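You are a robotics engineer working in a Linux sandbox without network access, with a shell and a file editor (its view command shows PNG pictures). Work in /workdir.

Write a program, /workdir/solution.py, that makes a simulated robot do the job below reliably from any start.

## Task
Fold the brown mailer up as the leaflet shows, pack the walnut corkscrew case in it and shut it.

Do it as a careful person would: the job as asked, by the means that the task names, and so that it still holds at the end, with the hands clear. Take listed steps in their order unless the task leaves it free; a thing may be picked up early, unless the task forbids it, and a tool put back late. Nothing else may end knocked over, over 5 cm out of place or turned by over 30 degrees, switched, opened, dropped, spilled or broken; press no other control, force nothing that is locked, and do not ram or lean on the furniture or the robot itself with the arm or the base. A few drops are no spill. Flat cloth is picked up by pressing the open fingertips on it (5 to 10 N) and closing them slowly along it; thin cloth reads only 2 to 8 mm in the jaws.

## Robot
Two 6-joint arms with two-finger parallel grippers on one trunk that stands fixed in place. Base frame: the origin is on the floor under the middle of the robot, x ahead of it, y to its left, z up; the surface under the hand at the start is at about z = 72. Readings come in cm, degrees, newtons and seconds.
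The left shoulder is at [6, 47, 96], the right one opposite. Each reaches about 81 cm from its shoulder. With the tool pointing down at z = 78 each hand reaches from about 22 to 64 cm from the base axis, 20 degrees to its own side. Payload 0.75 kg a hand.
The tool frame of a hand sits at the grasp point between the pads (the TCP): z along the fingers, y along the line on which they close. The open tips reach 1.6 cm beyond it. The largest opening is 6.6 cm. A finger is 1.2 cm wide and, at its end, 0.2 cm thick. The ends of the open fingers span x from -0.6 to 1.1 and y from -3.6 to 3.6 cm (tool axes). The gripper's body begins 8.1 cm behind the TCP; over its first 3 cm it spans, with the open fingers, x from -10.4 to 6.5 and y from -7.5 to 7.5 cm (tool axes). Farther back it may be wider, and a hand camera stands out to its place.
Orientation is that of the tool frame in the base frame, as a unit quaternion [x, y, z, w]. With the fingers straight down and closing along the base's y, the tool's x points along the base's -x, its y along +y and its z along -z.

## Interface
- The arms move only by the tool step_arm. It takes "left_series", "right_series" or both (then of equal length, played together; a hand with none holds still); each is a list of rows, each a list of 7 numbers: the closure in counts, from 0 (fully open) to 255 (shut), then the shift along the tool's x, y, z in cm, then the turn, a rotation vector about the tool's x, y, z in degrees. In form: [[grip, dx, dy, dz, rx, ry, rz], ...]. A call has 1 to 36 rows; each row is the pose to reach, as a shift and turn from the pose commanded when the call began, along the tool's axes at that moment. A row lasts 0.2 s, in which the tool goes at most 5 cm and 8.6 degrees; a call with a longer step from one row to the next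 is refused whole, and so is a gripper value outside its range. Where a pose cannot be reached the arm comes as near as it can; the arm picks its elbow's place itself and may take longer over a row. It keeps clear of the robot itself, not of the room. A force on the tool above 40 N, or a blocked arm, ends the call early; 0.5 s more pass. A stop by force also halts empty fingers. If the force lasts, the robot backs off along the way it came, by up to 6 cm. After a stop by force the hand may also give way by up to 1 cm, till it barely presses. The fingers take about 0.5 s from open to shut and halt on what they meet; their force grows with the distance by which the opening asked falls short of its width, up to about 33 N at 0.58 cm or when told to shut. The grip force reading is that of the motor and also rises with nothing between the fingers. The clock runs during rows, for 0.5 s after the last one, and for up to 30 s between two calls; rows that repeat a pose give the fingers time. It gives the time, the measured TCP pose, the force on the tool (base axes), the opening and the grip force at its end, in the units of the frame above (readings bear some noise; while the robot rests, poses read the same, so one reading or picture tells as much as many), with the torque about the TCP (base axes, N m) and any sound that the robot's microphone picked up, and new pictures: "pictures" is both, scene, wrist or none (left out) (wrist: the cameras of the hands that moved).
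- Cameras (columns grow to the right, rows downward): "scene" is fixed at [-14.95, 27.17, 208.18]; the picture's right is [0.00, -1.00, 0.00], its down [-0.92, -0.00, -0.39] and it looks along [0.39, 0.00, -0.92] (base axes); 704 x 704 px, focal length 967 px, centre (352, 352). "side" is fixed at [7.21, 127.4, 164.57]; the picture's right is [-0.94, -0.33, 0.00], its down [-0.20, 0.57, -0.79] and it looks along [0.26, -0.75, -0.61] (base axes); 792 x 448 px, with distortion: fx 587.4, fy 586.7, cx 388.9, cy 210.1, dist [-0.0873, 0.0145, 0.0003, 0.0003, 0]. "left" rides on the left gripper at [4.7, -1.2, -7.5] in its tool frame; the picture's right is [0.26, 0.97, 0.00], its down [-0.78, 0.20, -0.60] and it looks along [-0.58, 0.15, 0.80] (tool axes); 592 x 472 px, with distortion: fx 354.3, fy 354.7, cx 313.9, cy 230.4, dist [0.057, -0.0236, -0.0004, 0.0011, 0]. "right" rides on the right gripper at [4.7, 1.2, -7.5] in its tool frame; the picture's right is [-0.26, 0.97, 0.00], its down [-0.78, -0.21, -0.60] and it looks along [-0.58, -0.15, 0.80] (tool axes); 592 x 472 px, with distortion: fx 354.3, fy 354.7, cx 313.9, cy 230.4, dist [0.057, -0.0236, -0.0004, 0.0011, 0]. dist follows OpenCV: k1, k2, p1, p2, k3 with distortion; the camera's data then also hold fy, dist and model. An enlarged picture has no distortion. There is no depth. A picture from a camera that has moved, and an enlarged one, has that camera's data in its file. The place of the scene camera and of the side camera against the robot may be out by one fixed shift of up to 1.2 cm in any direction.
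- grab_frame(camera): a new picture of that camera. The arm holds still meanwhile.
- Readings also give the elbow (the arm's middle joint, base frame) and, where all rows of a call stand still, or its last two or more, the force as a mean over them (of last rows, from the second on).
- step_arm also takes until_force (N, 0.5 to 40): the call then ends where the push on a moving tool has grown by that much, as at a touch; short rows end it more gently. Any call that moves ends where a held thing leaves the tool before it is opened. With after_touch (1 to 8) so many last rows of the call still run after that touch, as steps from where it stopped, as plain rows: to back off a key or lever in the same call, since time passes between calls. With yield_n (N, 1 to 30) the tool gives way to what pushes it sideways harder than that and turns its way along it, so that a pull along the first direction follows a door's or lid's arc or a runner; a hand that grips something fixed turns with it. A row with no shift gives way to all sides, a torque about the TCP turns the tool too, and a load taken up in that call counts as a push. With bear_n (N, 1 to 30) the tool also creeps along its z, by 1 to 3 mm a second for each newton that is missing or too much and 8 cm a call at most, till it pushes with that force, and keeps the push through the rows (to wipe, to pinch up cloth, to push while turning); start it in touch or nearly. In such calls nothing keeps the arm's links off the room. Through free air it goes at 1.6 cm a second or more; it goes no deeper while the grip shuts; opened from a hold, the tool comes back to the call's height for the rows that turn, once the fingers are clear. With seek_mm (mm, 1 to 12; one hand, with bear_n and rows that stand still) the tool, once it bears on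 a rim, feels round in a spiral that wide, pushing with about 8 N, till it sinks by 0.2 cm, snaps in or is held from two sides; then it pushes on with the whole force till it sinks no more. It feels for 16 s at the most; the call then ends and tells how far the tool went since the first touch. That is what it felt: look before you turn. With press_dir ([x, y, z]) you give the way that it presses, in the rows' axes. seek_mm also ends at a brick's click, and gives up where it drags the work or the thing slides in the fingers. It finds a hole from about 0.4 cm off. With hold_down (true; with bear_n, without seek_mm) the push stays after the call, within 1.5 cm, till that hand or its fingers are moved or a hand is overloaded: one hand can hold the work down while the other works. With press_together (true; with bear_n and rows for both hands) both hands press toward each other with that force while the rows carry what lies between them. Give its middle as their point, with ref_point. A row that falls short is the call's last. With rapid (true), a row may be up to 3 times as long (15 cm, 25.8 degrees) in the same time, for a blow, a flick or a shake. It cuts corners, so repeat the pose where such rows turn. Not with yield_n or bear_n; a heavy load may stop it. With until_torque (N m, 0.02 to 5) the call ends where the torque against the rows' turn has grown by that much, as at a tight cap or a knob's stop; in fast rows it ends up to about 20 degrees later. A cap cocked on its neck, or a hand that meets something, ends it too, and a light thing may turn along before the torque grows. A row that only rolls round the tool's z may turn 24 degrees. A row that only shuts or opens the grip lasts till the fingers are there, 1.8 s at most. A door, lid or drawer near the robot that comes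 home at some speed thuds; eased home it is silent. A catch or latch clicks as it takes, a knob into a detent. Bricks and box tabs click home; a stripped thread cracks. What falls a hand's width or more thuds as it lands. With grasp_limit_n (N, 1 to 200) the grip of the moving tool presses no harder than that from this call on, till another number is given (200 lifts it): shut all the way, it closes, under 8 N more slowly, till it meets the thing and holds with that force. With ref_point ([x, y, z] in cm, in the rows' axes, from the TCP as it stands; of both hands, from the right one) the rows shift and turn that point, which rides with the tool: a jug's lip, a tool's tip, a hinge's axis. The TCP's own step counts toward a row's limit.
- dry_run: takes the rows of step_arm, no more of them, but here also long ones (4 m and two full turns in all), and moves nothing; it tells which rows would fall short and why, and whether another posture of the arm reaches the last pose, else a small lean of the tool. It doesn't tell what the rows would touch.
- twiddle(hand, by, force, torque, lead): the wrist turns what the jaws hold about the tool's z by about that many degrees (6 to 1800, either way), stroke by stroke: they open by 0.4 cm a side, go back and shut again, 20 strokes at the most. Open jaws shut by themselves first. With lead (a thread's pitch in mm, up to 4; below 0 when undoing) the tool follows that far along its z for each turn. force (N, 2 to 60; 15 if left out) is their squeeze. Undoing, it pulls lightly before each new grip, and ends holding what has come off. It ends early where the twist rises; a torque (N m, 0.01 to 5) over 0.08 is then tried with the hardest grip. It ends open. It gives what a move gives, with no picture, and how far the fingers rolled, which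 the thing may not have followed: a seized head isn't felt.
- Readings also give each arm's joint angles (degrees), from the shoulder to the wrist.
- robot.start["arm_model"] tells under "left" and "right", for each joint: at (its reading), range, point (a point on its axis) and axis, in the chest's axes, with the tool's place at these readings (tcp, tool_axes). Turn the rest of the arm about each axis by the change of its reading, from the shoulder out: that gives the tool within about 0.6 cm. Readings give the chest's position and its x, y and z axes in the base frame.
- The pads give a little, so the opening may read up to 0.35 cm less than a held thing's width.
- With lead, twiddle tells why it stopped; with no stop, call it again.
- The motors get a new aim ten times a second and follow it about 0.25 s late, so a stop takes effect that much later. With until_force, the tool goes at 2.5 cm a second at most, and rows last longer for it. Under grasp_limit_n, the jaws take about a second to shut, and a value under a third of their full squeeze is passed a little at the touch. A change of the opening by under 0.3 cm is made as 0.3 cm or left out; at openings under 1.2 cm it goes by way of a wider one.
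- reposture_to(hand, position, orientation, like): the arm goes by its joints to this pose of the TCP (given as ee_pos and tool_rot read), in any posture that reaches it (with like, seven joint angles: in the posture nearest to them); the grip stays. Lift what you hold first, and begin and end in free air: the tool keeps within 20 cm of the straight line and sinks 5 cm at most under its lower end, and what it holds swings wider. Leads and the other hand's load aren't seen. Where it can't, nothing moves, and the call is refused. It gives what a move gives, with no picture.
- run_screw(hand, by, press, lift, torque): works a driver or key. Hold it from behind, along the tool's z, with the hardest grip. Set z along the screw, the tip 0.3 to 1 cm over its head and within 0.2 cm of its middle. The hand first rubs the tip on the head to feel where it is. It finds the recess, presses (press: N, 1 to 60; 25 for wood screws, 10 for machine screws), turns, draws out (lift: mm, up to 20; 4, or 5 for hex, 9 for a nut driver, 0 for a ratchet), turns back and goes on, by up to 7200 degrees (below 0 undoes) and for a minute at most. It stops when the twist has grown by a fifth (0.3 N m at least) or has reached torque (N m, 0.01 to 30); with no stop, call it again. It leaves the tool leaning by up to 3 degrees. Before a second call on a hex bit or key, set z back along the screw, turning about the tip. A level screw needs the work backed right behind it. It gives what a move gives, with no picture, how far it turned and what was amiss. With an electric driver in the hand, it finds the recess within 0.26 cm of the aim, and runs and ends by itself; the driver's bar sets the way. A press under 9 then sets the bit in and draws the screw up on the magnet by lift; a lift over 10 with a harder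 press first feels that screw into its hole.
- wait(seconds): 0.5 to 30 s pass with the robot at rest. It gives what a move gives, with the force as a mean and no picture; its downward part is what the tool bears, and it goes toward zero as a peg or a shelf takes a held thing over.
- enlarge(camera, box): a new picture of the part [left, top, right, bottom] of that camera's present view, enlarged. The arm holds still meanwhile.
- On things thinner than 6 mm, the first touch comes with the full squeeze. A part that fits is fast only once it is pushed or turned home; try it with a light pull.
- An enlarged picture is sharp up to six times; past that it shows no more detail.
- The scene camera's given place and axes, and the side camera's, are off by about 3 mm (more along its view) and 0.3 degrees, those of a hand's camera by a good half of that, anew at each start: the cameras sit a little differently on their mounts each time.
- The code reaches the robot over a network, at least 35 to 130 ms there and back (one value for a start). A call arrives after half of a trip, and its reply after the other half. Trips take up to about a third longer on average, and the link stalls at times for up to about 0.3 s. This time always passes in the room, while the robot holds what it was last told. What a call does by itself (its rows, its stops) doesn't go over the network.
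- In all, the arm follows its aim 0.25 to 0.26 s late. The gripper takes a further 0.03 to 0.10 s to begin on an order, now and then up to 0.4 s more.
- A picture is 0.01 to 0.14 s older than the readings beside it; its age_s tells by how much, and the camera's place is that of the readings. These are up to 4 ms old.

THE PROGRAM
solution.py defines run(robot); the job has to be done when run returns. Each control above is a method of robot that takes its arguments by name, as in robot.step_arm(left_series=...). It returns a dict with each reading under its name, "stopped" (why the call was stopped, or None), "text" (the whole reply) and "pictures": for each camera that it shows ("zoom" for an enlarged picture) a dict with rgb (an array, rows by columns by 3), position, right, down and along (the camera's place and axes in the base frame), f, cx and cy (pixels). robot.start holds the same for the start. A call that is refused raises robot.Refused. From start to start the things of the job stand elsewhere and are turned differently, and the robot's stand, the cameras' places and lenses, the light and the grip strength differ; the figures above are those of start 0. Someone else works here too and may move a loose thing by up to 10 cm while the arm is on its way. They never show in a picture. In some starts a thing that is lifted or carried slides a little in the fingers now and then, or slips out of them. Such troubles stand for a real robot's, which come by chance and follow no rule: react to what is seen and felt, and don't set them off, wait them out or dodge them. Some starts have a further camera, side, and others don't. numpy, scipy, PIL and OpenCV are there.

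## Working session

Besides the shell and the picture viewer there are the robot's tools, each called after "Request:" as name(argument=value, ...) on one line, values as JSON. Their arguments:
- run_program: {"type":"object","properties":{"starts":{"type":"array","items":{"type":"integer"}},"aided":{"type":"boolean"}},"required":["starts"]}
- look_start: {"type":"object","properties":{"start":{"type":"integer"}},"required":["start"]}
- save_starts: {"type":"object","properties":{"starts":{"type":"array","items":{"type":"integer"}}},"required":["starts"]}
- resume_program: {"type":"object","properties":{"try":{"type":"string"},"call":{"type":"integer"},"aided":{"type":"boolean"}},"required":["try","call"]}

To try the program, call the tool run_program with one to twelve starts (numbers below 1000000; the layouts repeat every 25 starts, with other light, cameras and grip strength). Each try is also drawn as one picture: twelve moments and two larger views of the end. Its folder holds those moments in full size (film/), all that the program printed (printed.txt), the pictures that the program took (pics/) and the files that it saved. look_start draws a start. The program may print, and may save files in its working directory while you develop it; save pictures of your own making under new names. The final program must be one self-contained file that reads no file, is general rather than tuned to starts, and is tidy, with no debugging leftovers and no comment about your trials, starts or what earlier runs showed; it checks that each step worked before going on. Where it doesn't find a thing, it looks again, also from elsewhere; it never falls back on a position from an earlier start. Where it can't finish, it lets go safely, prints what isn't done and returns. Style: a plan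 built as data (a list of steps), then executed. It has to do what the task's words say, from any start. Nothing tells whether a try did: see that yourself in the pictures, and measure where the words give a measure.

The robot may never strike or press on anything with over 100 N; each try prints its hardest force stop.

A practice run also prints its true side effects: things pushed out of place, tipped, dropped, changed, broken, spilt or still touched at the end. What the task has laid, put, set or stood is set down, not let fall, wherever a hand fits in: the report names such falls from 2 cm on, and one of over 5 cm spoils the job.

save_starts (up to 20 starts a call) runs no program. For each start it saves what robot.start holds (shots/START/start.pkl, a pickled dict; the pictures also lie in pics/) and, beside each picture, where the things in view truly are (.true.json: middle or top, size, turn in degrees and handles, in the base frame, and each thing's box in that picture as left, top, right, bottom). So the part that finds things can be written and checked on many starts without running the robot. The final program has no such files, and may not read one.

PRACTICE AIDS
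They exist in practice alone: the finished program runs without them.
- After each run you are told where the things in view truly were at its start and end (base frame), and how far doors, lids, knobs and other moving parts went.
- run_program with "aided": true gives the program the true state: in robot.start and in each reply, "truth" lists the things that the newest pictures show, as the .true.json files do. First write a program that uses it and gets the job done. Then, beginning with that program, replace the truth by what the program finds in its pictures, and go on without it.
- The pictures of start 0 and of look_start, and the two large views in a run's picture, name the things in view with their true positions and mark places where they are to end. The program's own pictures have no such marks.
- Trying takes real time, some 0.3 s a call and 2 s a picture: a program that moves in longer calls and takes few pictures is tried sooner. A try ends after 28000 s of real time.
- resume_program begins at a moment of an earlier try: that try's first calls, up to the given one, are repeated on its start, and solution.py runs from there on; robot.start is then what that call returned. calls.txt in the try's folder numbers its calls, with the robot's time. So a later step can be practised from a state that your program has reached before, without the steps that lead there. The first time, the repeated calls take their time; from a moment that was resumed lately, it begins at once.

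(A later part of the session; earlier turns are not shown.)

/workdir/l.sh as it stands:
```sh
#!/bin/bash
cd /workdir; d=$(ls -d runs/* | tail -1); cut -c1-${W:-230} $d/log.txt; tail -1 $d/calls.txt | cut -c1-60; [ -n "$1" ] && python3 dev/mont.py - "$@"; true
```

```bash
cd /workdir && cat src/a_geom.py src/b_arm.py src/c_model.py
```

```text
from math import acos, atan2, cos, degrees, hypot, radians, sin

import cv2
import numpy as np
from scipy.ndimage import map_coordinates
from scipy.optimize import least_squares
from scipy.spatial.transform import Rotation

TABLE = 72.0
OPEN = 6.6      # largest opening of the jaws
HANDS = ("left", "right")
SIDE = {"left": -1, "right": 1}


class Failed(Exception):
    """A step did not work and cannot be made good."""


# ---------------------------------------------------------------- geometry

def unit(v):
    v = np.asarray(v, float)
    return v / np.linalg.norm(v)


def wrap(a, period=360.0):
    return (a + period / 2) % period - period / 2


def rot(vec):
    """Rotation matrix of a rotation vector in degrees."""
    return cv2.Rodrigues(np.radians(np.asarray(vec, float)))[0]


def rotvec(R):
    return np.degrees(Rotation.from_matrix(R).as_rotvec())


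def rot_y(a):
    c, s = cos(radians(a)), sin(radians(a))
    return np.array([[c, 0, s], [0, 1, 0], [-s, 0, c]])


def rot_z(a):
    c, s = cos(radians(a)), sin(radians(a))
    return np.array([[c, -s, 0], [s, c, 0], [0, 0, 1]])


def pose(p=(0, 0, 0), R=np.eye(3)):
    T = np.eye(4)
    T[:3, :3], T[:3, 3] = R, p
    return T


def inv(T):
    return pose(-T[:3, :3].T @ T[:3, 3], T[:3, :3].T)


def apply(T, points):
    return np.asarray(points, float) @ T[:3, :3].T + T[:3, 3]


def nudge(x):
    """Pose of a shift and a rotation vector."""
    return pose(x[:3], rot(x[3:6]))


def flat(x, y, yaw):
    """Pose of a thing that lies on the table."""
    return pose((x, y, TABLE), rot_z(yaw))


def yaw_of(T):
    return degrees(atan2(T[1, 0], T[0, 0]))


def aim(heading, lean, roll=0.0):
    """Tool axes: fingers down, leaning towards a heading; at roll 0 the jaws close across the heading."""
    return rot_z(heading) @ rot_y(180 - lean) @ rot_z(roll)


def blend(A, B, s):
    return pose(A[:3, 3] + s * (B[:3, 3] - A[:3, 3]), A[:3, :3] @ rot(s * rotvec(A[:3, :3].T @ B[:3, :3])))


def apart(A, B):
    """Distance and angle between two poses."""
    return np.linalg.norm(A[:3, 3] - B[:3, 3]), np.linalg.norm(rotvec(A[:3, :3].T @ B[:3, :3]))


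# ---------------------------------------------------------------- the arms

STIFFNESS = 100 * np.array([70, 300, 260, 20, 40, 15])      # of the joints, in N cm for each radian


class Arm:
    """Kinematics of one arm, with the errors of its readings."""

    def __init__(self, hand, start):
        model = start["arm_model"][hand]
        point = np.array(model["point"]) + start["chest position"]
        self.hand, self.side = hand, SIDE[hand]
        self.shoulder = point[1]
        upper = point[3] - point[1]
        self.upper = np.linalg.norm(upper)
        self.crook = degrees(acos(upper[2] / self.upper)) * np.sign(upper[0]) - model["at"][1]
        self.fore = np.linalg.norm(point[5] - point[3])
        self.tool = np.linalg.norm(np.array(model["tcp"]) + start["chest position"] - point[5])
        self.range = np.delete(model["range"], 2, 0)
        self.offset = np.zeros(6)       # true joint angles less the readings
        self.shift = np.zeros(3)        # true place of the shoulder less the nominal one
        self.mount = np.zeros(6)        # error of the hand camera's mount
        self.take(start)
        self.commanded = self.read.copy()
        self.goal = self.q.copy()       # readings that the last move aimed at
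        self.drag = np.zeros(6)         # the way that each joint last moved
        self.lag = np.array([0.11, 0.65, 0.43, 0.16, 0.23, 0.16])   # degrees by which friction holds each joint back
        self.sag = np.array([0, 0.03, -0.04, 0, 0.08, 0])           # degrees by which each rests off its command
        self.opening = OPEN             # the opening last asked for

    def take(self, reply):
        self.read = pose(reply[self.hand + "_ee_pos"], Rotation.from_quat(reply[self.hand + "_tool_rot"]).as_matrix())
        self.q = np.delete(reply[self.hand + "_joint angles"], 2).astype(float)
        self.gap = reply[self.hand + "_finger_gap"]
        self.force = np.array(reply[self.hand + "_wrist_force"])

    def links(self, q):
        """Elbow, wrist and tool pose at nominal joint angles."""
        waist = rot_z(self.side * q[0])
        fore = waist @ rot_y(q[1] + q[2])
        R = fore @ rot_z(self.side * q[3]) @ rot_y(q[4]) @ rot_z(self.side * q[5])
        elbow = self.shoulder + self.upper * (waist @ rot_y(q[1] + self.crook))[:, 2]
        wrist = elbow + self.fore * fore[:, 2]
        return elbow, wrist, pose(wrist + self.tool * R[:, 2], R)

    def forward(self, q):
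        return self.links(q)[2]

    def true_at(self, q, read=None):
        """Where the tool truly is at these readings."""
        T = pose(self.shift) @ self.forward(q + self.offset)
        return T if read is None else T @ inv(self.forward(q)) @ read

    def true(self):
        return self.true_at(self.q, self.read)

    def loaded(self, T, force):
        """The pose to ask for so that the fingertips, held at T, push with a force."""
        q = self.reach(T, self.goal)
        tip = apply(T, (0, 0, 1.6))
        levers = np.array([apply(self.true_at(q + 0.01 * e), (0, 0, 1.6)) - tip for e in np.eye(6)]) / radians(0.01)
        return self.true_at(q + np.degrees(levers @ force / STIFFNESS))

    def lead(self, q):
        """Joint angles to ask for so that the arm comes to rest at q; the shoulder's share grows with the reach."""
        _, wrist, T = self.links(q)
        extra = (np.linalg.norm(((wrist + T[:3, 3]) / 2 - self.shoulder)[:2]) - 35) * np.eye(6)[1]
        return q + (self.lag + 0.0105 * extra) * self.drag - self.sag - 0.028 * extra

    def learn(self):
        """Put the miss at the end of a move through free air down to friction and sag."""
        q = self.solve(self.true(), self.q)
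        if q is not None and abs(self.q[4]) > 12:
            miss = np.clip(q - self.goal, -0.8, 0.8)
            self.sag = self.sag + 0.5 * miss
            self.lag = np.clip(self.lag - 0.08 * miss * self.drag, 0.05, 1.3)

    def solve(self, T, near):
        """Readings at which the tool is truly at T, or None where it is out of reach."""
        w = T[:3, 3] - self.tool * T[:3, 2] - self.shoulder - self.shift
        d = np.linalg.norm(w)
        if not 12 < d < self.upper + self.fore - 0.8:
            return None
        heading, drop = degrees(atan2(w[1], w[0])), degrees(atan2(hypot(w[0], w[1]), w[2]))
        lift = drop - degrees(acos((self.upper ** 2 + d * d - self.fore ** 2) / (2 * self.upper * d))) - self.crook
        fore = drop + degrees(acos((self.fore ** 2 + d * d - self.upper ** 2) / (2 * self.fore * d)))
        M = (rot_z(heading) @ rot_y(fore)).T @ T[:3, :3]
        found = []
        for s in (1, -1):
            q = np.array([self.side * heading, lift, fore - lift,
                          self.side * degrees(atan2(s * M[1, 2], s * M[0, 2])),
                          s * degrees(acos(np.clip(M[2, 2], -1, 1))),
                          self.side * degrees(atan2(s * M[2, 1], -s * M[2, 0]))]) - self.offset
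            found.append(q)
        q = min(found, key=lambda c: np.abs(c - near)[3:].sum())
        return q if np.all(q > self.range[:, 0] + 2) and np.all(q < self.range[:, 1] - 2) else None

    def reach(self, T, near):
        q = self.solve(T, near)
        if q is None:
            raise Failed(f"the {self.hand} hand cannot reach {np.round(T[:3, 3], 1)}")
        return q


class Rig:
    """Both arms and the cameras."""

    def __init__(self, robot):
        self.robot = robot
        self.arms = {h: Arm(h, robot.start) for h in HANDS}
        self.reply = robot.start

    def take(self, reply):
        self.reply = reply
        for arm in self.arms.values():
            arm.take(reply)
        return reply

    def swing_path(self, hand, q):
        """Joint readings, one set a row, along a straight line in joint space."""
        arm = self.arms[hand]
        fine = [arm.forward(arm.goal + s * (q - arm.goal)) for s in np.linspace(0, 1, 13)]
        far, turn = 12 * np.max([apart(A, B) for A, B in zip(fine, fine[1:])], 0)
        n = max(2, int(np.ceil(max(far / 4.2, turn / 7.2, np.abs(q - arm.goal).max() / 10))))
        return [arm.goal + (q - arm.goal) * i / n for i in range(1, n + 1)]

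    def play(self, paths, gaps=None, free=False, **options):
        """Play joint paths together, leading each joint by its friction; gaps gives the jaws' opening row by row."""
        n = max(len(p) for p in paths.values())
        for first in range(0, n, 36):
            series = {}
            for hand, path in paths.items():
                arm = self.arms[hand]
                back, rows = inv(arm.commanded), []
                for i in range(first, min(first + 36, n)):
                    q = path[min(i, len(path) - 1)]
                    arm.drag = np.clip(arm.drag + (q - arm.goal) / 0.15, -1, 1)
                    arm.goal, arm.commanded = q, arm.forward(arm.lead(q))
                    if gaps is not None:
                        arm.opening = float(np.clip(np.broadcast_to(gaps, n)[i], 0, OPEN))
                    step = back @ arm.commanded
                    rows.append([round(255 * (1 - arm.opening / OPEN)), *map(float, step[:3, 3]),
                                 *map(float, rotvec(step[:3, :3]))])
                series[hand + "_series"] = rows
            self.take(self.robot.step_arm(**series, **options))
            if self.reply["stopped"]:
                for hand in paths:
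                    arm = self.arms[hand]
                    arm.goal, arm.commanded, arm.drag = arm.q.copy(), arm.read.copy(), np.zeros(6)
                return False
        for hand in paths if free else ():
            self.arms[hand].learn()
        return True

    def move(self, ways, speed=12.0, gaps=None, spin=32.0, **options):
        """Move the hands together along straight lines through true poses; gaps: one opening, or one for each pose."""
        ways = {h: [self.arms[h].true_at(self.arms[h].goal)] + (w if isinstance(w, list) else [w]) for h, w in ways.items()}
        paths, openings = {h: [self.arms[h].goal] for h in ways}, []
        stages = np.r_[self.arms[min(ways)].opening, gaps] if np.ndim(gaps) else None
        for k in range(1, len(ways[min(ways)])):
            far, turn = np.max([apart(w[k - 1], w[k]) for w in ways.values()], 0)
            shut = 0 if stages is None else abs(stages[k] - stages[k - 1])
            n = max(1, int(np.ceil(max(far / speed, turn / spin, shut / speed) / 0.2 - 0.05)))
            for hand, way in ways.items():
                for i in range(1, n + 1):
                    paths[hand].append(self.arms[hand].reach(blend(way[k - 1], way[k], i / n), paths[hand][-1]))
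            if stages is not None:
                openings += list(np.linspace(stages[k - 1], stages[k], n + 1)[1:])
        return self.play({h: p[1:] for h, p in paths.items()}, gaps if stages is None else openings, **options)

    def swing(self, goals, gap=None):
        """Move the hands through free air to true poses."""
        upright = np.array([0, 0, 0, 0, 45, 0])
        return self.play({h: self.swing_path(h, self.arms[h].reach(T, upright)) for h, T in goals.items()}, gap, free=True)

    def rest(self, hands, rows=1, gap=None, **options):
        return self.play({h: [self.arms[h].goal] * rows for h in hands}, gap, **options)


# ---------------------------------------------------------------- the mailer
# Its frame: X to the right, Y towards the lid, z up from the table, the origin under the middle of the base.

CARD = 0.3      # thickness of the board
WALL = 4.8      # height of the walls over their creases
MIRROR_X, MIRROR_Y = np.diag([-1.0, 1, 1, 1]), np.diag([1.0, -1, 1, 1])


def both_halves(half):
    return half + [(-x, y) for x, y in half[::-1]]


def list_panels():
    """Each panel: its parent, a point and the direction of its crease, and its outline when flat."""
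    ear = [(8.48, 5.48), (12.9, 5.48), (13.28, 5.87), (13.28, 8.2), (10.75, 9.65), (8.48, 9.78)]
    panels = {
        "base": (None, (0, 0), (1, 0), both_halves([(8.84, -5.15), (8.84, 5.15)])),
        "front": ("base", (0, -5.15), (-1, 0),
                  both_halves([(0.3, -8.9), (0.9, -9.35), (1.07, -9.95), (8.6, -9.95), (8.6, -5.15)])),
        "back": ("base", (0, 5.15), (1, 0), both_halves([(8.6, 5.15), (8.6, 9.95)])),
        "lid": ("back", (0, 9.95), (1, 0), both_halves([(7.8, 9.95), (7.8, 19.9)])),
        "tuck": ("lid", (0, 19.9), (1, 0),
                 both_halves([(7.27, 19.9), (7.27, 22.1), (7.1, 22.95), (6.68, 23.56), (6.05, 24), (5.2, 24.15)]))}
    for hand, s in SIDE.items():
        for name, parent, x, outline in (
                ("front ear", "front", 8.48, [(x, -y) for x, y in ear[::-1]]),
                ("back ear", "back", 8.48, ear),
                ("outer", "base", 8.84, [(8.84, -5.33), (13.64, -5.33), (13.64, 5.33), (8.84, 5.33)]),
                ("top", hand + " outer", 13.64, [(13.64, -4.92), (14.31, -4.9), (14.31, 4.9), (13.64, 4.92)]),
                ("inner", hand + " top", 14.31, [(14.31, -4.9), (18.97, -4.62), (18.97, 4.62), (14.31, 4.9)]),
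                ("wing", "lid", 7.7, [(7.7, 10.2), (8.4, 10.35), (9.2, 10.8), (10, 11.7), (10.8, 13), (11.63, 14.45),
                                      (11.63, 17.9), (7.7, 19.33)])):
            panels[f"{hand} {name}"] = (parent, (s * x, 0), (0, -s), [(s * x, y) for x, y in outline[::s]])
    return panels


PANELS = list_panels()


def panel_poses(angles):
    """For each panel, the motion that takes it from the flat blank to its place at these fold angles."""
    poses = {None: np.eye(4)}
    for name, (parent, point, axis, _) in PANELS.items():
        R, p = rot(np.r_[axis, 0] * angles.get(name, 0.0)), np.r_[point, CARD / 2]
        poses[name] = poses[parent] @ pose(p - R @ p, R)
    return poses


def on_panel(name, angles, x, y, z=0.0):
    """Where a point of the flat blank lies at these fold angles."""
    return apply(panel_poses(angles)[name], (x, y, z))
```

```bash
cd /workdir && cat src/d_see.py src/e_eyes.py dev/devlib.py dev/fake.py dev/mont.py dev/u.py
```

```text
# ---------------------------------------------------------------- pictures

class View:
    """A picture with its camera."""

    def __init__(self, picture):
        self.rgb = np.asarray(picture["rgb"])
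        self.f = np.array([picture["f"], picture.get("fy", picture["f"])])
        self.centre = np.array([picture["cx"], picture["cy"]]) - 0.5
        self.dist = picture.get("dist")
        axes = np.stack([picture["right"], picture["down"], picture["along"]], 1)
        self.pose = pose(picture["position"], Rotation.from_matrix(axes).as_matrix())
        self.size = np.array(self.rgb.shape[1::-1])
        image = cv2.GaussianBlur(self.rgb.astype(np.float32), (0, 0), 0.8)
        self.light = image.mean(2)
        self.warm = np.log((image[..., 0] + 6) / (image[..., 1] + 6))

    def project(self, points, camera=None):
        c = apply(inv(self.pose if camera is None else camera), points)
        depth = np.maximum(c[..., 2], 0.3 * np.linalg.norm(c, axis=-1))
        x, y = c[..., 0] / depth, c[..., 1] / depth
        if self.dist is not None:
            k1, k2, p1, p2, k3 = self.dist
            r = np.minimum(x * x + y * y, 2.0)
            g = 1 + r * (k1 + r * (k2 + r * k3))
            x, y = x * g + 2 * p1 * x * y + p2 * (r + 2 * x * x), y * g + p1 * (r + 2 * y * y) + 2 * p2 * x * y
        return np.stack([x, y], -1) * self.f + self.centre

    def inside(self, uv, margin=3):
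        return np.all((uv > margin) & (uv < self.size - margin), -1)

    @staticmethod
    def at(image, uv):
        return map_coordinates(image, [uv[..., 1], uv[..., 0]], order=1, mode="nearest")


HALF_OUTLINE = [
    (0, -8.88), (0.55, -9.0), (0.9, -9.35), (1.07, -9.95), (8.6, -9.95), (8.6, -9.78), (10.75, -9.65), (13.28, -8.2),
    (13.28, -5.87), (12.9, -5.48), (13.72, -5.33), (13.72, -4.93), (14.3, -4.9), (18.97, -4.62), (18.97, -1),
    (19.25, -0.8), (19.25, 0.8), (18.97, 1), (18.97, 4.62), (14.3, 4.9), (13.72, 4.93), (13.72, 5.33), (12.9, 5.48),
    (13.28, 5.87), (13.28, 8.2), (10.75, 9.65), (8.6, 9.78), (8.6, 9.95), (7.8, 10), (7.8, 10.2), (8.4, 10.35),
    (9.2, 10.8), (10, 11.7), (10.8, 13), (11.63, 14.45), (11.63, 17.9), (7.8, 19.3), (7.8, 20), (7.27, 20),
    (7.27, 22.1), (7.1, 22.95), (6.68, 23.56), (6.05, 24), (5.2, 24.15), (0, 24.15)]
OUTLINE = np.array(HALF_OUTLINE + [(-x, y) for x, y in HALF_OUTLINE[-2:0:-1]])
SLOTS = [np.array([(x - 0.235, -1.08), (x - 0.235, 1.08), (x + 0.235, 1.08), (x + 0.235, -1.08)]) for x in (-8.2, 8.2)]


def edge_points(polygons, height, step=0.3):
    """Points along the longer edges of polygons, with their outward normals."""
    points, normals = [], []
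    for corners in polygons:
        for a, b in zip(corners, np.roll(corners, -1, 0)):
            length = np.linalg.norm(b - a)
            n = int(length / step) if length > 0.7 else 0
            for k in range(n):
                points.append([*(a + (b - a) * (k + 0.5) / n), height])
                normals.append([(b - a)[1] / length, (a - b)[0] / length, 0])
    return np.array(points), np.array(normals)


BLANK_EDGE = edge_points([OUTLINE] + SLOTS, CARD)


def plan_view(view, height, scale):
    """Pixels of a grid of table places, with the grid's first corner."""
    corner = np.array([5.0, -45.0])
    x, y = np.meshgrid(np.arange(0, 80, 1 / scale), np.arange(0, 105, 1 / scale))
    uv = view.project(np.stack([x + corner[0], y + corner[1], np.full_like(x, height)], -1))
    return uv, corner


def table_tone(warm, light):
    """The commonest tone among the greenest parts: that of the table."""
    tones = warm[light > 0.6 * np.median(light)]
    tones = tones[tones < np.percentile(tones, 10) + 0.08]
    return np.median(tones)


def search_blank(view):
    """Rough pose of the flat blank, and how well its outline matches."""
    scale = 2
    uv, corner = plan_view(view, TABLE + CARD, scale)
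    seen = view.inside(uv)
    warm, light = view.at(view.warm, uv), view.at(view.light, uv)
    tone = warm - table_tone(warm[seen], light[seen])
    score = ((tone > 0.27) & (tone < 0.65)).astype(np.float32) - (tone < 0.07) * (light > 0.7 * np.median(light[seen]))
    score = cv2.copyMakeBorder((score * seen).astype(np.float32), 60, 60, 60, 60, cv2.BORDER_CONSTANT)
    best = (-1, None)
    for yaw in range(0, 360, 3):
        inner = np.zeros((121, 121), np.uint8)
        cv2.fillPoly(inner, [np.int32((OUTLINE @ rot_z(yaw)[:2, :2].T * scale + 60) * 16)], 1, shift=4)
        ring = cv2.dilate(inner, np.ones((9, 9), np.uint8)) - inner
        shape = (inner / inner.sum() - ring / ring.sum()).astype(np.float32) / 2
        _, top, _, where = cv2.minMaxLoc(cv2.matchTemplate(score, shape, cv2.TM_CCORR))
        if top > best[0]:
            best = (top, flat(*(corner + np.array(where) / scale), yaw))
    return best[1], best[0]


def find_edges(view, camera, points, normals, reach):
    """Where the board truly ends near each model point: the points used, their pixels and the edges' normals."""
    uv = view.project(points, camera)
    along = view.project(points + 0.02 * np.cross([0, 0, 1], normals), camera) - uv
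    across = along[:, ::-1] * [1, -1] / (np.linalg.norm(along, axis=1)[:, None] + 1e-9)
    across *= np.sign(((view.project(points + 0.02 * normals, camera) - uv) * across).sum(1))[:, None]
    rays = points - camera[:3, 3]
    use = np.flatnonzero(view.inside(uv) & (rays @ camera[:3, 2] > 0.6 * np.linalg.norm(rays, axis=1)))
    if len(use) < 10:
        return use[:0], uv[:0], across[:0]
    steps = np.arange(-reach - 5, reach + 5.1, 0.5)
    line = uv[use, None] + steps[None, :, None] * across[use, None]
    warm, light = view.at(view.warm, line), view.at(view.light, line)
    red = np.maximum(warm - np.percentile(warm, 5) - 0.15, 0) * light
    fall = red[:, 8:-12] - red[:, 12:-8]
    fall = fall * (warm[:, :-20] - warm[:, 20:] > 0.2) * (light[:, 20:] > 0.45 * light[:, :-20])
    k = np.clip(fall.argmax(1), 1, fall.shape[1] - 2)
    a, b, c = (fall[np.arange(len(k)), k + i] for i in (-1, 0, 1))
    offset = steps[10:-10][k] + 0.6 + 0.25 * np.clip((a - c) / np.minimum(a - 2 * b + c, -1e-6), -1, 1)
    good = b > 0.06 * np.median(light[:, :-20])
    return use[good], (uv[use] + offset[:, None] * across[use])[good], across[use][good]


def fit_outline(view, camera_of, spread, reaches):
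    """Fit the parameters of a camera pose in the blank's frame to the blank's outline."""
    points, normals = BLANK_EDGE
    x, found = np.zeros(len(spread)), None
    for reach in reaches:
        use, uv, across = found = find_edges(view, camera_of(x), points, normals, reach)
        if len(use) < 25:
            return None

        def misfit(x):
            return np.r_[((view.project(points[use], camera_of(x)) - uv) * across).sum(1), x / spread]

        fit = least_squares(misfit, x, loss="cauchy", f_scale=max(0.7, reach / 5))
        x, close = fit.x, np.abs(fit.fun[:len(use)]) < 1.2
    return x, (points[found[0][close]], found[1][close], found[2][close])


# ---------------------------------------------------------------- looking and calibrating

class Eyes:
    """Finds things with the scene camera and calibrates the arms against the flat blank."""

    def __init__(self, rig):
        self.rig, self.robot = rig, rig.robot
        self.scene = View(rig.robot.start["pictures"]["scene"])
        self.camera = self.scene.pose       # the scene camera's pose, corrected once the blank is measured
        self.sights = {h: [] for h in HANDS}

    def grab(self):
        view = View(self.robot.grab_frame(camera="scene")["pictures"]["scene"])
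        view.pose = self.camera
        return view

    def zoom(self, points):
        """An enlarged picture of the part of the scene that holds these points."""
        uv = self.scene.project(points, self.camera)
        middle, half = (uv.max(0) + uv.min(0)) / 2, (uv.max(0) - uv.min(0)).max() / 2 + 8
        half = min(max(half, self.scene.size.min() / 12), self.scene.size.min() / 2)
        middle = np.clip(middle, half, self.scene.size - half)
        box = [int(v) for v in (*(middle - half), *(middle + half))]
        view = View(self.robot.enlarge(camera="scene", box=box)["pictures"]["zoom"])
        view.pose = self.camera
        return view

    def find_blank(self, first=False):
        """Pose of the flat blank."""
        rough, match = search_blank(self.grab())
        if match < 0.5:
            raise Failed("the flat mailer is not in sight")
        view = self.zoom(apply(rough, np.c_[OUTLINE, np.zeros(len(OUTLINE))]))

        def placed(x):
            return rough @ pose((x[0], x[1], 0), rot_z(x[2]))

        def camera(x):
            return pose(x[3] * view.pose[:3, 2]) @ view.pose if first else view.pose

        fit = fit_outline(view, lambda x: inv(placed(x)) @ camera(x), np.array([2, 2, 5, 1.0]), (20, 8, 4, 2))
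        if fit is None:
            raise Failed("the mailer's outline is not clear")
        self.camera = camera(fit[0])
        return placed(fit[0])

    def sight(self, hand, blank):
        """Take a picture of the blank from the hand and add it to the arm's calibration."""
        arm = self.rig.arms[hand]
        view = View(self.robot.grab_frame(camera=hand)["pictures"][hand])
        mount = inv(arm.read) @ view.pose
        guess = inv(blank) @ arm.true() @ mount @ nudge(arm.mount)
        if len(self.sights[hand]) < 2:
            guess = self.line_up(view, guess)
        fit = fit_outline(view, lambda x: guess @ nudge(x), np.array([1, 1, 1, 3, 3, 3.0]), (30, 15, 7, 3, 2))
        if fit is None or len(fit[1][0]) < 60:
            return False
        points, uv, across = fit[1]
        self.sights[hand].append((view, arm.q, arm.read, mount, apply(blank, points), uv, across))
        self.calibrate(hand)
        return True

    @staticmethod
    def line_up(view, camera):
        """Turn a badly known camera till the blank's outline lies between board and table."""
        points, normals = BLANK_EDGE[0][:-14:3], BLANK_EDGE[1][:-14:3]
        tone = view.warm - table_tone(view.warm[::4, ::4], view.light[::4, ::4])
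        score = ((tone > 0.25) * 1.0 - (tone < 0.1)) * (view.light > 0.45 * np.percentile(view.light, 80))

        def match(C):
            inner, outer = view.project(points - 0.6 * normals, C), view.project(points + 0.6 * normals, C)
            seen = view.inside(inner) & view.inside(outer)
            return (view.at(score, inner[seen]) - view.at(score, outer[seen])).sum()

        steps = np.arange(-9, 9.1, 1.5)
        return max((camera @ pose(R=rot([a, b, c])) for a in steps for b in steps for c in (-5, -2.5, 0, 2.5, 5)), key=match)

    def calibrate(self, hand):
        arm = self.rig.arms[hand]
        spread = np.array([1, 1, 1, 3, 3, 3, 1, 1, 0.6, 0.15, 0.15, 0.15, 0.2, 0.2, 0.2])

        def misfit(x):
            arm.offset, arm.shift, arm.mount = x[:6], x[6:9], x[9:15]
            out = [x[:15] / spread, x[15:] / np.tile([0.04, 0.04, 0.04, 0.12, 0.12, 0.12], len(self.sights[hand]))]
            for own, (view, q, read, mount, points, uv, across) in zip(x[15:].reshape(-1, 6), self.sights[hand]):
                camera = arm.true_at(q, read) @ mount @ nudge(arm.mount) @ nudge(own)
                out.append(((view.project(points, camera) - uv) * across).sum(1) / 1.5)
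            return np.concatenate(out)

        start = np.r_[arm.offset, arm.shift, arm.mount, np.zeros(6 * len(self.sights[hand]))]
        fit = least_squares(misfit, start, max_nfev=8)
        misfit(fit.x)
        self.residual = fit.x[15:].reshape(-1, 6)


def survey_poses(arm, blank):
    """Poses from which the hand's camera sees the blank, with the wrist turned various ways."""
    middle = apply(blank, [0, 4, 0])
    ray = middle - arm.shoulder
    heading = degrees(atan2(ray[1], ray[0]))
    poses = []
    for back, height, lean, roll in ((12, 21, 0, 0), (8, 16, 10, 55), (7, 12, 25, 0), (8, 16, 10, -55), (6, 19, -12, 0)):
        R = aim(heading, lean, roll)
        for nearer in range(0, 24, 3):
            T = pose(middle + back * unit(R[:, 0] * [1, 1, 0]) - nearer * unit(ray * [1, 1, 0]) + [0, 0, height], R)
            T[0, 3] = max(T[0, 3], 25)
            if arm.solve(pose(2 * unit(ray)) @ T, arm.q) is not None:
                poses.append(T)
                break
    return poses


def parked(hand):
    return pose((29, -SIDE[hand] * 33, TABLE + 32), aim(SIDE[hand] * 31, 0))


import pickle, time, os
np.set_printoptions(precision=2, suppress=True, linewidth=200)
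LOG=[]
def say(*a):
    LOG.append(' '.join(str(x) for x in a))
    open('log.txt','a').write(LOG[-1]+'\n')
SHORT={'brown mailer '+k:v for k,v in {'front wall':'F','back wall':'B','lid':'lid','tuck flap':'tuck','left front ear':'lfe','right front ear':'rfe','left back ear':'lbe','right back ear':'rbe','left outer wall':'lo','left wall top':'lt','left inner wall':'li','right outer wall':'ro','right wall top':'rt','right inner wall':'ri','left lid wing':'lw','right lid wing':'rw'}.items()}
def angles(reply,least=1):
    T=reply.get('truth') or []
    m=[t for t in T if t['name']=='brown mailer']
    return ' '.join(f"{SHORT[t['name']]}={t['now']:.0f}" for t in sorted(T,key=lambda t:t['name']) if t['name'] in SHORT and abs(t['now'])>=least)+(f" @{m[0]['centre']} {m[0]['yaw']} t{m[0].get('tilt')}" if m else '')
def snap(rig,eyes,name,centre,half=16,cams=('scene','side')):
    for cam in cams:
        c=rig.robot.start['pictures'][cam] if cam in rig.robot.start.get('pictures',{}) else CAMS[cam]
        v=View(c); uv=v.project(np.array(centre,float)); r=v.f[0]*half/np.linalg.norm(centre-v.pose[:3,3]); W,H=v.size; rx=r*W/H
        u=np.clip(uv[0],rx,W-rx); w=np.clip(uv[1],r,H-r)
        rep=rig.robot.enlarge(camera=cam,box=[int(u-rx),int(w-r),int(u+rx),int(w+r)])
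        cv2.imwrite(f'{name}_{cam}.png',rep['pictures']['zoom']['rgb'][:,:,::-1])
    return rep
CAMS={}
def save_state(name,rig,eyes,**kw):
    st=dict(arms=rig.arms,camera=eyes.camera,cams={k:dict(v) for k,v in (rig.robot.start['pictures'] if not CAMS else CAMS).items()},kw=kw)
    st['arms']={h:dict(a.__dict__) for h,a in rig.arms.items()}
    pickle.dump(st,open(name+'.pkl','wb'))
    say('saved',name,'t',rig.reply['time'])
def load_state(path,robot):
    st=pickle.load(open(path,'rb')); CAMS.update(st['cams'])
    rig=Rig.__new__(Rig); rig.robot=robot; rig.reply=robot.start; rig.arms={}
    for h,d in st['arms'].items():
        a=Arm.__new__(Arm); a.lag=np.array([0.15, 0.75, 0.3, 0.35, 0.3, 0.3]); a.sag=np.array([0, 0.25, -0.1, 0, 0.1, 0]); a.__dict__.update(d); rig.arms[h]=a
        if 'opening' not in d: a.opening=6.6*(1-d['grip']/255)
        if path<'/workdir/runs/019': a.lag=np.array([0.11, 0.65, 0.43, 0.16, 0.23, 0.16]); a.sag=np.array([0, 0.03, -0.04, 0, 0.08, 0])
    eyes=Eyes.__new__(Eyes); eyes.rig=rig; eyes.robot=robot; eyes.scene=View(CAMS['scene']); eyes.camera=st['camera']; eyes.sights={h:[] for h in HANDS}
    return rig,eyes,st['kw']
TIP=np.array([0.25,0,1.6])
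def tip(p,R,off=TIP): return pose(np.asarray(p,float)-R@off,R)
def wsnap(rig,h,name,off,half=70):
    """enlarged wrist picture round a tool point"""
    sg=-SIDE[h]
    right=np.array([.26*sg,.97,0]); down=np.array([-.78,.2*sg,-.6]); along=np.array([-.58,.15*sg,.8]); d=np.array(off)-[4.7,-1.2*sg,-7.5]
    u=354*(d@right)/(d@along)+314; v=354*(d@down)/(d@along)+230
    u=np.clip(u,half*1.25,592-half*1.25); v=np.clip(v,half,472-half)
    r=rig.robot.enlarge(camera=h,box=[int(u-half*1.25),int(v-half),int(u+half*1.25),int(v+half)])
    cv2.imwrite(f'{name}_w.png',r['pictures']['zoom']['rgb'][:,:,::-1]); return r
NAMES={'front wall':'front','back wall':'back','lid':'lid','tuck flap':'tuck'}
for h in HANDS:
    for a,b in (('front ear','front ear'),('back ear','back ear'),('outer wall','outer'),('wall top','top'),('inner wall','inner'),('lid wing','wing')): NAMES[f'{h} {a}']=f'{h} {b}'
def truth_box(reply):
    T={t['name']:t for t in reply.get('truth') or []}
    P=[];Q=[]
    ang={NAMES[k[13:]]:t['now'] for k,t in T.items() if k[13:] in NAMES}
    if 'brown mailer' not in T: return None,ang
    m=T['brown mailer']; return flat(*m['centre'][:2],m['yaw']),ang
class DevJob(Job):
    D=np.eye(4); n=0
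    def note(self,tag,hands=('right',),y=0):
        out=[]
        for hand in hands:
            a=self.rig.arms[hand]; T=inv(self.box)@a.true(); G=inv(self.box)@(self.world(hand,self.aimed) if hasattr(self,'aimed') and tag!='off' else a.true_at(a.goal))
            f=lambda v:'('+' '.join(f'{x:.2f}' for x in v)+')'
            out.append(f"{hand[0].upper()} tip{f(apply(T,[.25,y,1.6]))} miss{f(apply(T,TIP)-apply(G,TIP))} rot({' '.join(f'{x:.1f}' for x in rotvec(T[:3,:3]@G[:3,:3].T))}) g{a.gap}/{a.opening:.2f} J{self.rig.reply.get(hand+'_gripper_force',0):.0f} F{np.linalg.norm(a.force):.0f}")
        say(f"{self.rig.reply['time']:.0f}s",tag,*out,angles(self.rig.reply),self.rig.reply['stopped'] or '',self.rig.reply.get('sound') or '')
    def truth(self,pic=True):
        if pic: r=self.rig.robot.grab_frame(camera='scene')
        else: r=self.rig.reply
        B,ang=truth_box(r); self.angles.update(ang)
        if B is not None: self.box=pose(self.D[:3,3])@B
    def snap(self,name,c=(0,0,5),half=16,cams=('side',)):
        self.n+=1; snap(self.rig,self.eyes,f'{self.n:02d}{name}',apply(self.box,c),half,cams)
    def save(self,name):
        self.rig.take(self.rig.robot.wait(seconds=0.5))
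        save_state(name,self.rig,self.eyes,**{k:v for k,v in self.__dict__.items() if k not in('rig','eyes')})
def load_job(path,robot):
    rig,eyes,kw=load_state('/workdir/runs/'+path+'.pkl',robot); j=DevJob(rig,eyes); j.__dict__.update(kw); j.n=0; return j
def spy(rig):
    play=rig.play; data=[]
    def f(paths,*a,**k):
        ok=play(paths,*a,**k)
        odd=[l for l in rig.reply['text'].split('\n') if l.strip() and not l.startswith(('time:','left_','right_','chest ','left joints','right joints','truth'))]
        if odd: say('   TXT',' | '.join(odd)[:400])
        for h in paths:
            arm=rig.arms[h]; data.append((h,arm.q.copy(),arm.lead(arm.goal),arm.force.copy(),np.array(rig.reply[h+'_torque']),arm.shoulder,ok))
        pickle.dump(data,open('spy.pkl','wb')); return ok
    rig.play=f
"""offline kinematic run of solution.py from a saved state"""
import sys,pickle,numpy as np,os
sys.path.insert(0,'/workdir'); os.chdir('/tmp')
import solution as S
from solution import *
def cloud():
    P=[]
    def box(x0,x1,y0,y1,z0,z1,d=1.0):
        g=np.stack(np.meshgrid(*[np.linspace(a,b,max(2,int((b-a)/d)+1)) for a,b in((x0,x1),(y0,y1),(z0,z1))]),-1).reshape(-1,3); P.append(g)
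    box(-3,3.5,-7.5,7.5,-11,-8.1); box(-4,4,-4,4,-20,-11,2); box(-11.5,-3,-2.8,2.8,-14,-8.5,1.4); box(3,6.5,-3,3,-10,-6.5)
    return np.vstack(P)
BODY=cloud()
def fingers(gap):
    P=[]
    for d in np.arange(0,9.7,.8):
        for sx in(-1,1):
            for sy in(-1,1):
                for t in(0,1): P.append((.25+sx*min(.55+.26*d,2.5),sy*(gap/2+t*min(.2+.36*d,2.8)),1.6-d))
    return np.array(P)
class Fake:
    start={}; Refused=Exception
    def __getattr__(s,n): return lambda **k: dict(time=0,text='',stopped=None,pictures={},truth=[])
from scipy.spatial import cKDTree
W=dict(hh=99,low=99,plat=99,q5=99,dq=0)
def play(rig,paths,gaps=None,free=False,**o):
    n=max(len(p) for p in paths.values())
    for i in range(n):
        for h,p in paths.items():
            a=rig.arms[h]; q=p[min(i,len(p)-1)]; W['dq']=max(W['dq'],np.abs(q-a.goal).max()); a.goal=a.q=q; a.read=a.forward(q)
            if gaps is not None: a.gap=a.opening=float(np.clip(np.broadcast_to(gaps,n)[i],0,6.6))
            b=apply(a.true(),BODY); W['low']=min(W['low'],b[:,2].min()-72); W['q5']=min(W['q5'],abs(q[4]))
            W['plat']=min(W['plat'],np.hypot(np.maximum(b[:,0]-15,0),np.maximum(b[:,2]-88,0)).min())
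        C=[apply(a.true(),np.vstack([BODY,fingers(a.gap)])) for a in rig.arms.values()]
        W['hh']=min(W['hh'],cKDTree(C[0]).query(C[1])[0].min())
    rig.reply=dict(time=0,text='',stopped=None); return True
S.Rig.play=play; S.Rig.take=lambda s,r:r
def note(self,tag,hands=('right',),*a,**k):
    if not tag.startswith('k'): print(tag,*[h[0]+str(np.round(self.rig.arms[h].goal).astype(int)) for h in hands],{k:round(float(v),1) for k,v in W.items()}); W.update(hh=99,low=99,plat=99,q5=99,dq=0)
S.DevJob.note=note; S.DevJob.snap=S.DevJob.save=S.DevJob.truth=lambda *a,**k:None; S.spy=lambda r:None; S.say=lambda *a:None; S.wsnap=lambda *a,**k:None
try: S.run(Fake())
except Failed as e: print('FAILED',e); import traceback; traceback.print_exc(limit=-4)
import sys,glob,cv2,numpy as np
d=sorted(glob.glob('/workdir/runs/*'))[-1] if sys.argv[1]=='-' else '/workdir/runs/'+sys.argv[1]
fs=sorted(f for p in sys.argv[4:] for f in glob.glob(d+'/'+p)); cols=int(sys.argv[2]); W=int(sys.argv[3]); ims=[]
for f in fs:
    im=cv2.imread(f); im=cv2.resize(im,(W,int(im.shape[0]*W/im.shape[1])),interpolation=cv2.INTER_AREA)
    im=(255*(im/255.)**0.75).astype(np.uint8)
    cv2.putText(im,f.split('/')[-1][:-4],(4,16),0,.5,(0,255,255),1); ims.append(im)
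H=max(i.shape[0] for i in ims); ims=[np.pad(i,((0,H-i.shape[0]),(0,0),(0,0))) for i in ims]
while len(ims)%cols: ims.append(0*ims[0])
cv2.imwrite('/workdir/v/a.png',np.vstack([np.hstack(ims[i:i+cols]) for i in range(0,len(ims),cols)]))
import json,cv2,numpy as np,glob,pickle
def loadpic(path):
    c=json.load(open(path.replace('.png','.json')))
    c={k:(np.array(v) if isinstance(v,list) else v) for k,v in c.items()}
    c['rgb']=cv2.imread(path)[:,:,::-1].copy()
    return c
def proj(c,P):
    P=np.asarray(P,float); d=P-c['position']
    x=d@c['right']; y=d@c['down']; z=d@c['along']
    x=x/z;y=y/z
    if 'dist' in c and c['dist'] is not None:
        k1,k2,p1,p2,k3=c['dist']; r=x*x+y*y; g=1+k1*r+k2*r*r+k3*r**3
        x,y=x*g+2*p1*x*y+p2*(r+2*x*x), y*g+p1*(r+2*y*y)+2*p2*x*y
    return np.stack([c['f']*x+c['cx'],c.get('fy',c['f'])*y+c['cy']],-1)
def rect(c,o,yaw,x0,x1,y0,y1,s,z=72.28):
    X,Y=np.meshgrid(np.arange(x0,x1,1/s),np.arange(y1,y0,-1/s))
    a=np.radians(yaw)
    P=np.stack([o[0]+X*np.cos(a)-Y*np.sin(a),o[1]+X*np.sin(a)+Y*np.cos(a),0*X+z],-1)
    uv=proj(c,P).astype(np.float32)-0.5
    return cv2.remap(c['rgb'],uv[...,0],uv[...,1],cv2.INTER_LINEAR)
```

Request:
resume_program(try="023_start2", call=49, aided=true)

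```text
start 2: the program ran to its end; ended at 166 s after 46 calls; force stops 1, the hardest at 40 N; side effects: mailer is still touched; picture: runs/025_start2/film.png
truly, at the start (base frame, cm): brown mailer middle [29.2, 1.5, 72.1], turned -78.0 degrees; walnut corkscrew case middle [58.2, -10.7, 73.4], turned 57.0 degrees; brown mailer inside top [29.6, 1.6, 72.3], turned -78.0 degrees; brown mailer right inner wall middle [32.7, -14.8, 72.1], turned to 0.0 degrees (shut 90.0, open 0.0); brown mailer right wall top middle [32.1, -12.2, 72.1], turned to 0.0 degrees (shut 90.0, open 0.0); brown mailer left lid wing middle [42.0, 13.9, 72.1], turned to 0.0 degrees (shut 90.0, open 0.0); brown mailer left back ear middle [34.2, 13.5, 72.1], turned to 0.0 degrees (shut 90.0, open 0.0); brown mailer right outer wall middle [31.6, -9.5, 72.1], turned to -0.0 degrees (shut 90.0, open 0.0); brown mailer right back ear middle [38.7, -7.4, 72.1], turned to 0.0 degrees (shut 90.0, open 0.0); brown mailer lid middle [43.8, 4.6, 72.1], turned to -0.0 degrees (shut 90.0, open 0.0); brown mailer back wall middle [36.6, 3.1, 72.1], turned to -0.0 degrees (shut 90.0, open 0.0); brown mailer tuck flap middle [50.7, 6.1, 72.1], turned to 0.0 degrees (shut 90.0, open 0.0); brown mailer left outer wall middle [26.9, 12.5, 72.1], turned to -0.0 degrees (shut 90.0, open 0.0); brown mailer right front ear middle [24.2, -10.5, 72.1], turned to -0.0 degrees (shut 90.0, open 0.0); brown mailer right lid wing middle [45.9, -4.5, 72.1], turned to 0.0 degrees (shut 90.0, open 0.0); brown mailer left wall top middle [26.3, 15.2, 72.1], turned to -0.0 degrees (shut 90.0, open 0.0)
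truly, at the end (base frame, cm): brown mailer middle [34.9, 3.8, 72.1], turned -86.0 degrees; walnut corkscrew case middle [58.2, -10.7, 73.4], turned 57.0 degrees; brown mailer inside top [35.3, 3.8, 72.3], turned -86.0 degrees; brown mailer back wall middle [42.1, 4.3, 73.4], turned to 32.1 degrees (shut 90.0, open 0.0); brown mailer front wall middle [27.4, 3.4, 72.7], turned to 14.6 degrees (shut 90.0, open 0.0); brown mailer right outer wall middle [35.6, -7.4, 72.2], turned to 1.1 degrees (shut 90.0, open 0.0); brown mailer right back ear middle [42.6, -6.4, 73.4], turned to 0.4 degrees (shut 90.0, open 0.0); brown mailer right front ear middle [28.2, -7.3, 72.7], turned to 0.1 degrees (shut 90.0, open 0.0); brown mailer right wall top middle [35.7, -10.1, 72.2], turned to 0.4 degrees (shut 90.0, open 0.0); brown mailer left outer wall middle [34.2, 15.0, 72.2], turned to 0.4 degrees (shut 90.0, open 0.0); brown mailer left lid wing middle [47.8, 14.0, 77.5], turned to 1.4 degrees (shut 90.0, open 0.0); brown mailer lid middle [48.3, 4.6, 77.4], turned to 0.6 degrees (shut 90.0, open 0.0); brown mailer left back ear middle [41.3, 14.9, 73.4], turned to 0.3 degrees (shut 90.0, open 0.0); brown mailer left front ear middle [26.9, 14.0, 72.8], turned to 1.2 degrees (shut 90.0, open 0.0); brown mailer tuck flap middle [54.2, 5.0, 81.2], turned to -0.0 degrees (shut 90.0, open 0.0); brown mailer right inner wall middle [35.9, -12.8, 72.3], turned to -0.0 degrees (shut 90.0, open 0.0)
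truly, parts that move: brown mailer right inner wall turns from 90 (shut) to 0 (open) degrees: 0 at the start, 0 to 0 on the way, -0 at the end; brown mailer right wall top turns from 90 (shut) to 0 (open) degrees: 0 at the start, 0 to 0.6 on the way, 0.4 at the end; brown mailer left lid wing turns from 90 (shut) to 0 (open) degrees: 0 at the start, 0 to 4.4 on the way, 1.4 at the end; brown mailer left back ear turns from 90 (shut) to 0 (open) degrees: 0 at the start, 0 to 0.3 on the way, 0.3 at the end; brown mailer right outer wall turns from 90 (shut) to 0 (open) degrees: -0 at the start, -0 to 1.8 on the way, 1.1 at the end; brown mailer right back ear turns from 90 (shut) to 0 (open) degrees: 0 at the start, 0 to 0.4 on the way, 0.4 at the end; brown mailer lid turns from 90 (shut) to 0 (open) degrees: -0 at the start, -0.9 to 14.1 on the way, 0.6 at the end; brown mailer back wall turns from 90 (shut) to 0 (open) degrees: -0 at the start, -1.5 to 75.9 on the way, 32.1 at the end
```

```bash
cd /workdir && ./l.sh
```

```text
85s caught 0 L tip(-3.97 -7.61 0.16) miss(0.03 -0.04 -0.03) rot(0.2 -0.2 -0.2) g4.49/0.00 J19 F15  @[34.6, 4.5, 72.2] -86.0 t0  
86s k0 L tip(-3.94 -7.51 0.91) miss(0.06 -0.00 -0.06) rot(1.1 0.3 -0.4) g4.48/0.00 J19 F20 F=18 @[34.6, 4.5, 72.1] -86.0 t0  
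88s k2 L tip(-3.97 -7.15 1.60) miss(0.03 0.03 -0.06) rot(1.7 0.5 -0.8) g4.47/0.00 J18 F24 F=35 @[34.6, 4.4, 72.1] -86.0 t0  
89s k4 L tip(-4.02 -6.56 2.17) miss(-0.02 0.09 -0.05) rot(2.0 0.4 -1.4) g4.44/0.00 J18 F28 F=53 @[34.6, 4.4, 72.1] -86.0 t0  
97s opened L tip(-3.87 -7.09 2.47) miss(0.13 -0.05 -0.25) rot(2.2 -0.2 -1.8) g5.49/5.75 J0 F11 B=-1 F=10 lo=2 ro=2 @[35.1, 3.8, 73.0] -87.0 t10  
100s back L tip(-3.77 -8.22 0.29) miss(0.23 0.00 -0.01) rot(0.0 -0.4 -0.2) g5.75/5.75 J0 F12 B=-1 F=10 lo=2 ro=2 @[35.2, 3.9, 72.8] -87.0 t7  
102s caught 35 L tip(-3.88 -7.95 0.30) miss(0.12 -0.62 -0.00) rot(-0.2 0.5 -0.6) g3.64/0.00 J19 F20 B=-1 F=11 lo=2 ro=1 @[34.7, 4.1, 72.8] -86.0 t8  
103s k0 L tip(-3.70 -7.53 1.16) miss(0.30 -0.45 0.25) rot(0.8 0.1 -1.1) g3.54/0.00 J15 F26 F=19 lo=1 ro=1 @[35.0, 3.9, 72.2] -87.0 t0  
104s k2 L tip(-3.74 -7.08 1.94) miss(0.26 -0.27 0.49) rot(1.4 0.1 -1.4) g3.54/0.00 J15 F32 F=36 lo=1 ro=1 @[35.0, 3.9, 72.2] -87.0 t0  
106s k4 L tip(-4.23 -6.20 0.67) miss(-0.23 0.19 -1.22) rot(2.6 0.8 -1.1) g0.0/0.00 J9 F16 F=12 lo=1 @[34.8, 4.0, 72.2] -87.0 t1  
114s opened L tip(-3.66 -7.06 2.45) miss(0.34 -0.02 -0.27) rot(2.4 -0.4 -1.7) g5.52/5.75 J0 F13 B=-2 F=8 lo=2 ro=2 @[35.5, 3.4, 72.9] -88.0 t8  
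117s back L tip(-3.75 -8.20 0.28) miss(0.25 0.03 -0.02) rot(0.1 -0.4 -0.1) g5.76/5.75 J0 F13 B=-2 F=8 lo=2 ro=1 @[35.5, 3.7, 72.9] -87.0 t8  
   TXT stops so far: 1, the hardest at 40 N | stopped in row 1 (left hand): the force on the tool passed its limit at 40 N (the readings are from after the stop); the commanded pose is now the measured one
120s caught 90 L tip(-3.76 -6.99 0.27) miss(0.24 -1.49 -0.03) rot(-0.4 0.6 -1.2) g0.0/0.00 J0 F2 B=-2 F=9 lfe=1 lo=1 ro=1 @[34.8, 3.6, 72.9] -89.0 t9 stopped in row 1 (left hand): the force on the tool passed its limit at 40 N (th
   TXT stops so far: 1, the hardest at 40 N
122s k0 L tip(-3.69 -6.91 0.27) miss(0.31 -1.56 -0.05) rot(-0.6 0.6 -1.7) g0.0/0.00 J0 F27 B=-2 F=9 lfe=1 lo=1 ro=1 @[34.8, 3.6, 73.0] -88.0 t9  
   TXT stops so far: 1, the hardest at 40 N
123s k2 L tip(-3.69 -6.89 0.29) miss(0.31 -1.54 -0.06) rot(-0.7 0.4 -2.1) g0.0/0.00 J0 F26 B=-2 F=9 lfe=1 lo=1 ro=1 @[34.8, 3.6, 73.0] -88.0 t9  
   TXT stops so far: 1, the hardest at 40 N
124s k4 L tip(-3.69 -6.84 0.31) miss(0.31 -1.51 -0.07) rot(-0.1 0.3 -2.4) g0.0/0.00 J0 F27 B=-2 F=9 lfe=1 lo=1 ro=1 @[34.9, 3.6, 73.0] -88.0 t9  
   TXT stops so far: 1, the hardest at 40 N
125s eased L tip(-3.55 -6.37 0.28) miss(0.45 -1.02 -0.01) rot(-0.6 -0.5 -0.3) g0.0/0.00 J0 F11 B=-1 F=9 lfe=1 lo=2 ro=1 @[35.5, 3.8, 72.9] -86.0 t9  
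   TXT stops so far: 1, the hardest at 40 N
126s free L tip(-3.77 -5.86 0.66) miss(0.23 -0.16 0.11) rot(-0.0 -0.4 -0.1) g1.52/1.50 J0 F9 B=-1 F=10 lfe=1 lo=1 @[35.3, 4.0, 72.3] -86.0 t2  
   TXT stops so far: 1, the hardest at 40 N
128s off L tip(-3.82 -6.32 7.22) miss(-0.00 -0.15 -0.23) rot(-0.2 0.0 0.1) g1.52/1.50 J0 F8 F=14 lfe=1 @[35.2, 4.1, 72.2] -87.0 t1  
   TXT stops so far: 1, the hardest at 40 N
saved s3 t 134.4
   TXT stops so far: 1, the hardest at 40 N
   TXT stops so far: 1, the hardest at 40 N
   TXT stops so far: 1, the hardest at 40 N
143s hold R tip(1.49 1.10 0.36) miss(-0.01 0.08 -0.11) rot(-0.6 0.2 -0.1) g6.57/6.60 J0 F17 F=15 lfe=1 @[35.2, 4.0, 72.1] -87.0 t0  
   TXT stops so far: 1, the hardest at 40 N
   TXT stops so far: 1, the hardest at 40 N
   TXT stops so far: 1, the hardest at 40 N
147s down L tip(-6.96 13.07 0.61) miss(0.15 0.04 0.02) rot(0.2 -0.3 -0.0) g6.57/6.60 J0 F10 F=15 lfe=1 @[35.1, 4.0, 72.1] -87.0 t0  
   TXT stops so far: 1, the hardest at 40 N
151s pushed L tip(-6.68 12.36 0.96) miss(0.23 -0.28 0.23) rot(-1.4 -1.0 0.9) g6.6/6.60 J0 F23 F=15 lfe=1 ro=1 @[34.9, 3.8, 72.1] -86.0 t0  
   TXT stops so far: 1, the hardest at 40 N
152s k0 L tip(-7.88 15.13 3.10) miss(0.20 -0.30 0.01) rot(-1.4 -1.4 0.6) g6.6/6.60 J0 F29 B=7 F=15 lfe=1 lw=4 lid=6 ro=1 @[34.9, 3.8, 72.1] -86.0 t0  
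   TXT stops so far: 1, the hardest at 40 N
154s k2 L tip(-7.84 14.25 5.82) miss(0.24 -0.32 0.08) rot(-1.5 -1.5 0.8) g6.6/6.60 J0 F26 B=14 F=15 lfe=1 lw=4 lid=13 ro=1 @[34.9, 3.8, 72.1] -86.0 t0  
   TXT stops so far: 1, the hardest at 40 N
155s k4 L tip(-7.85 12.87 8.28) miss(0.22 -0.31 0.15) rot(-1.6 -1.3 0.8) g6.6/6.60 J0 F25 B=25 F=15 lfe=1 lw=4 lid=14 ro=1 @[34.9, 3.8, 72.1] -86.0 t0  
   TXT stops so far: 1, the hardest at 40 N
156s k6 L tip(-7.95 10.62 10.79) miss(0.32 -0.31 0.29) rot(-1.1 -1.4 1.2) g6.6/6.60 J0 F23 B=39 F=15 lfe=1 lw=4 lid=14 ro=1 @[34.9, 3.8, 72.1] -86.0 t0  
   TXT stops so far: 1, the hardest at 40 N
158s k8 L tip(-8.16 8.29 12.42) miss(0.32 0.02 0.60) rot(-0.9 -1.5 1.2) g6.6/6.60 J0 F19 B=51 F=15 lfe=1 lw=4 lid=14 ro=1 @[34.9, 3.8, 72.1] -86.0 t0  
   TXT stops so far: 1, the hardest at 40 N
159s k10 L tip(-8.33 5.54 13.59) miss(0.37 0.27 1.09) rot(0.0 -1.9 1.1) g6.6/6.60 J0 F16 B=64 F=15 lfe=1 lw=4 lid=14 ro=1 @[34.9, 3.8, 72.1] -86.0 t0  
   TXT stops so far: 1, the hardest at 40 N
161s k12 L tip(-8.52 2.63 14.13) miss(0.39 0.53 1.67) rot(0.7 -2.3 1.2) g6.6/6.60 J0 F16 B=76 F=15 lfe=1 lw=4 lid=14 ro=1 @[34.9, 3.8, 72.1] -86.0 t0  
   TXT stops so far: 1, the hardest at 40 N
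163s eased L tip(-8.62 10.69 10.46) miss(-0.27 0.79 0.57) rot(0.9 -0.4 0.0) g6.6/6.60 J0 F10 B=44 F=15 lfe=1 lw=2 lid=4 ro=1 @[34.9, 3.8, 72.1] -86.0 t0  
   TXT stops so far: 1, the hardest at 40 N
164s off L tip(-8.78 11.07 17.11) miss(0.03 -0.08 -0.12) rot(-0.3 0.1 -0.2) g6.6/6.60 J0 F7 B=32 F=15 lfe=1 lw=1 ro=1 @[34.9, 3.8, 72.1] -86.0 t0  
164s end L tip(-8.77 11.53 17.11) miss(-0.41 1.63 7.22) rot(0.6 -0.3 -1.2) g6.6/6.60 J0 F7 B=32 F=15 lfe=1 lw=1 ro=1 @[34.9, 3.8, 72.1] -86.0 t0  
saved s4 t 165.7
95 165.7 s wait
```

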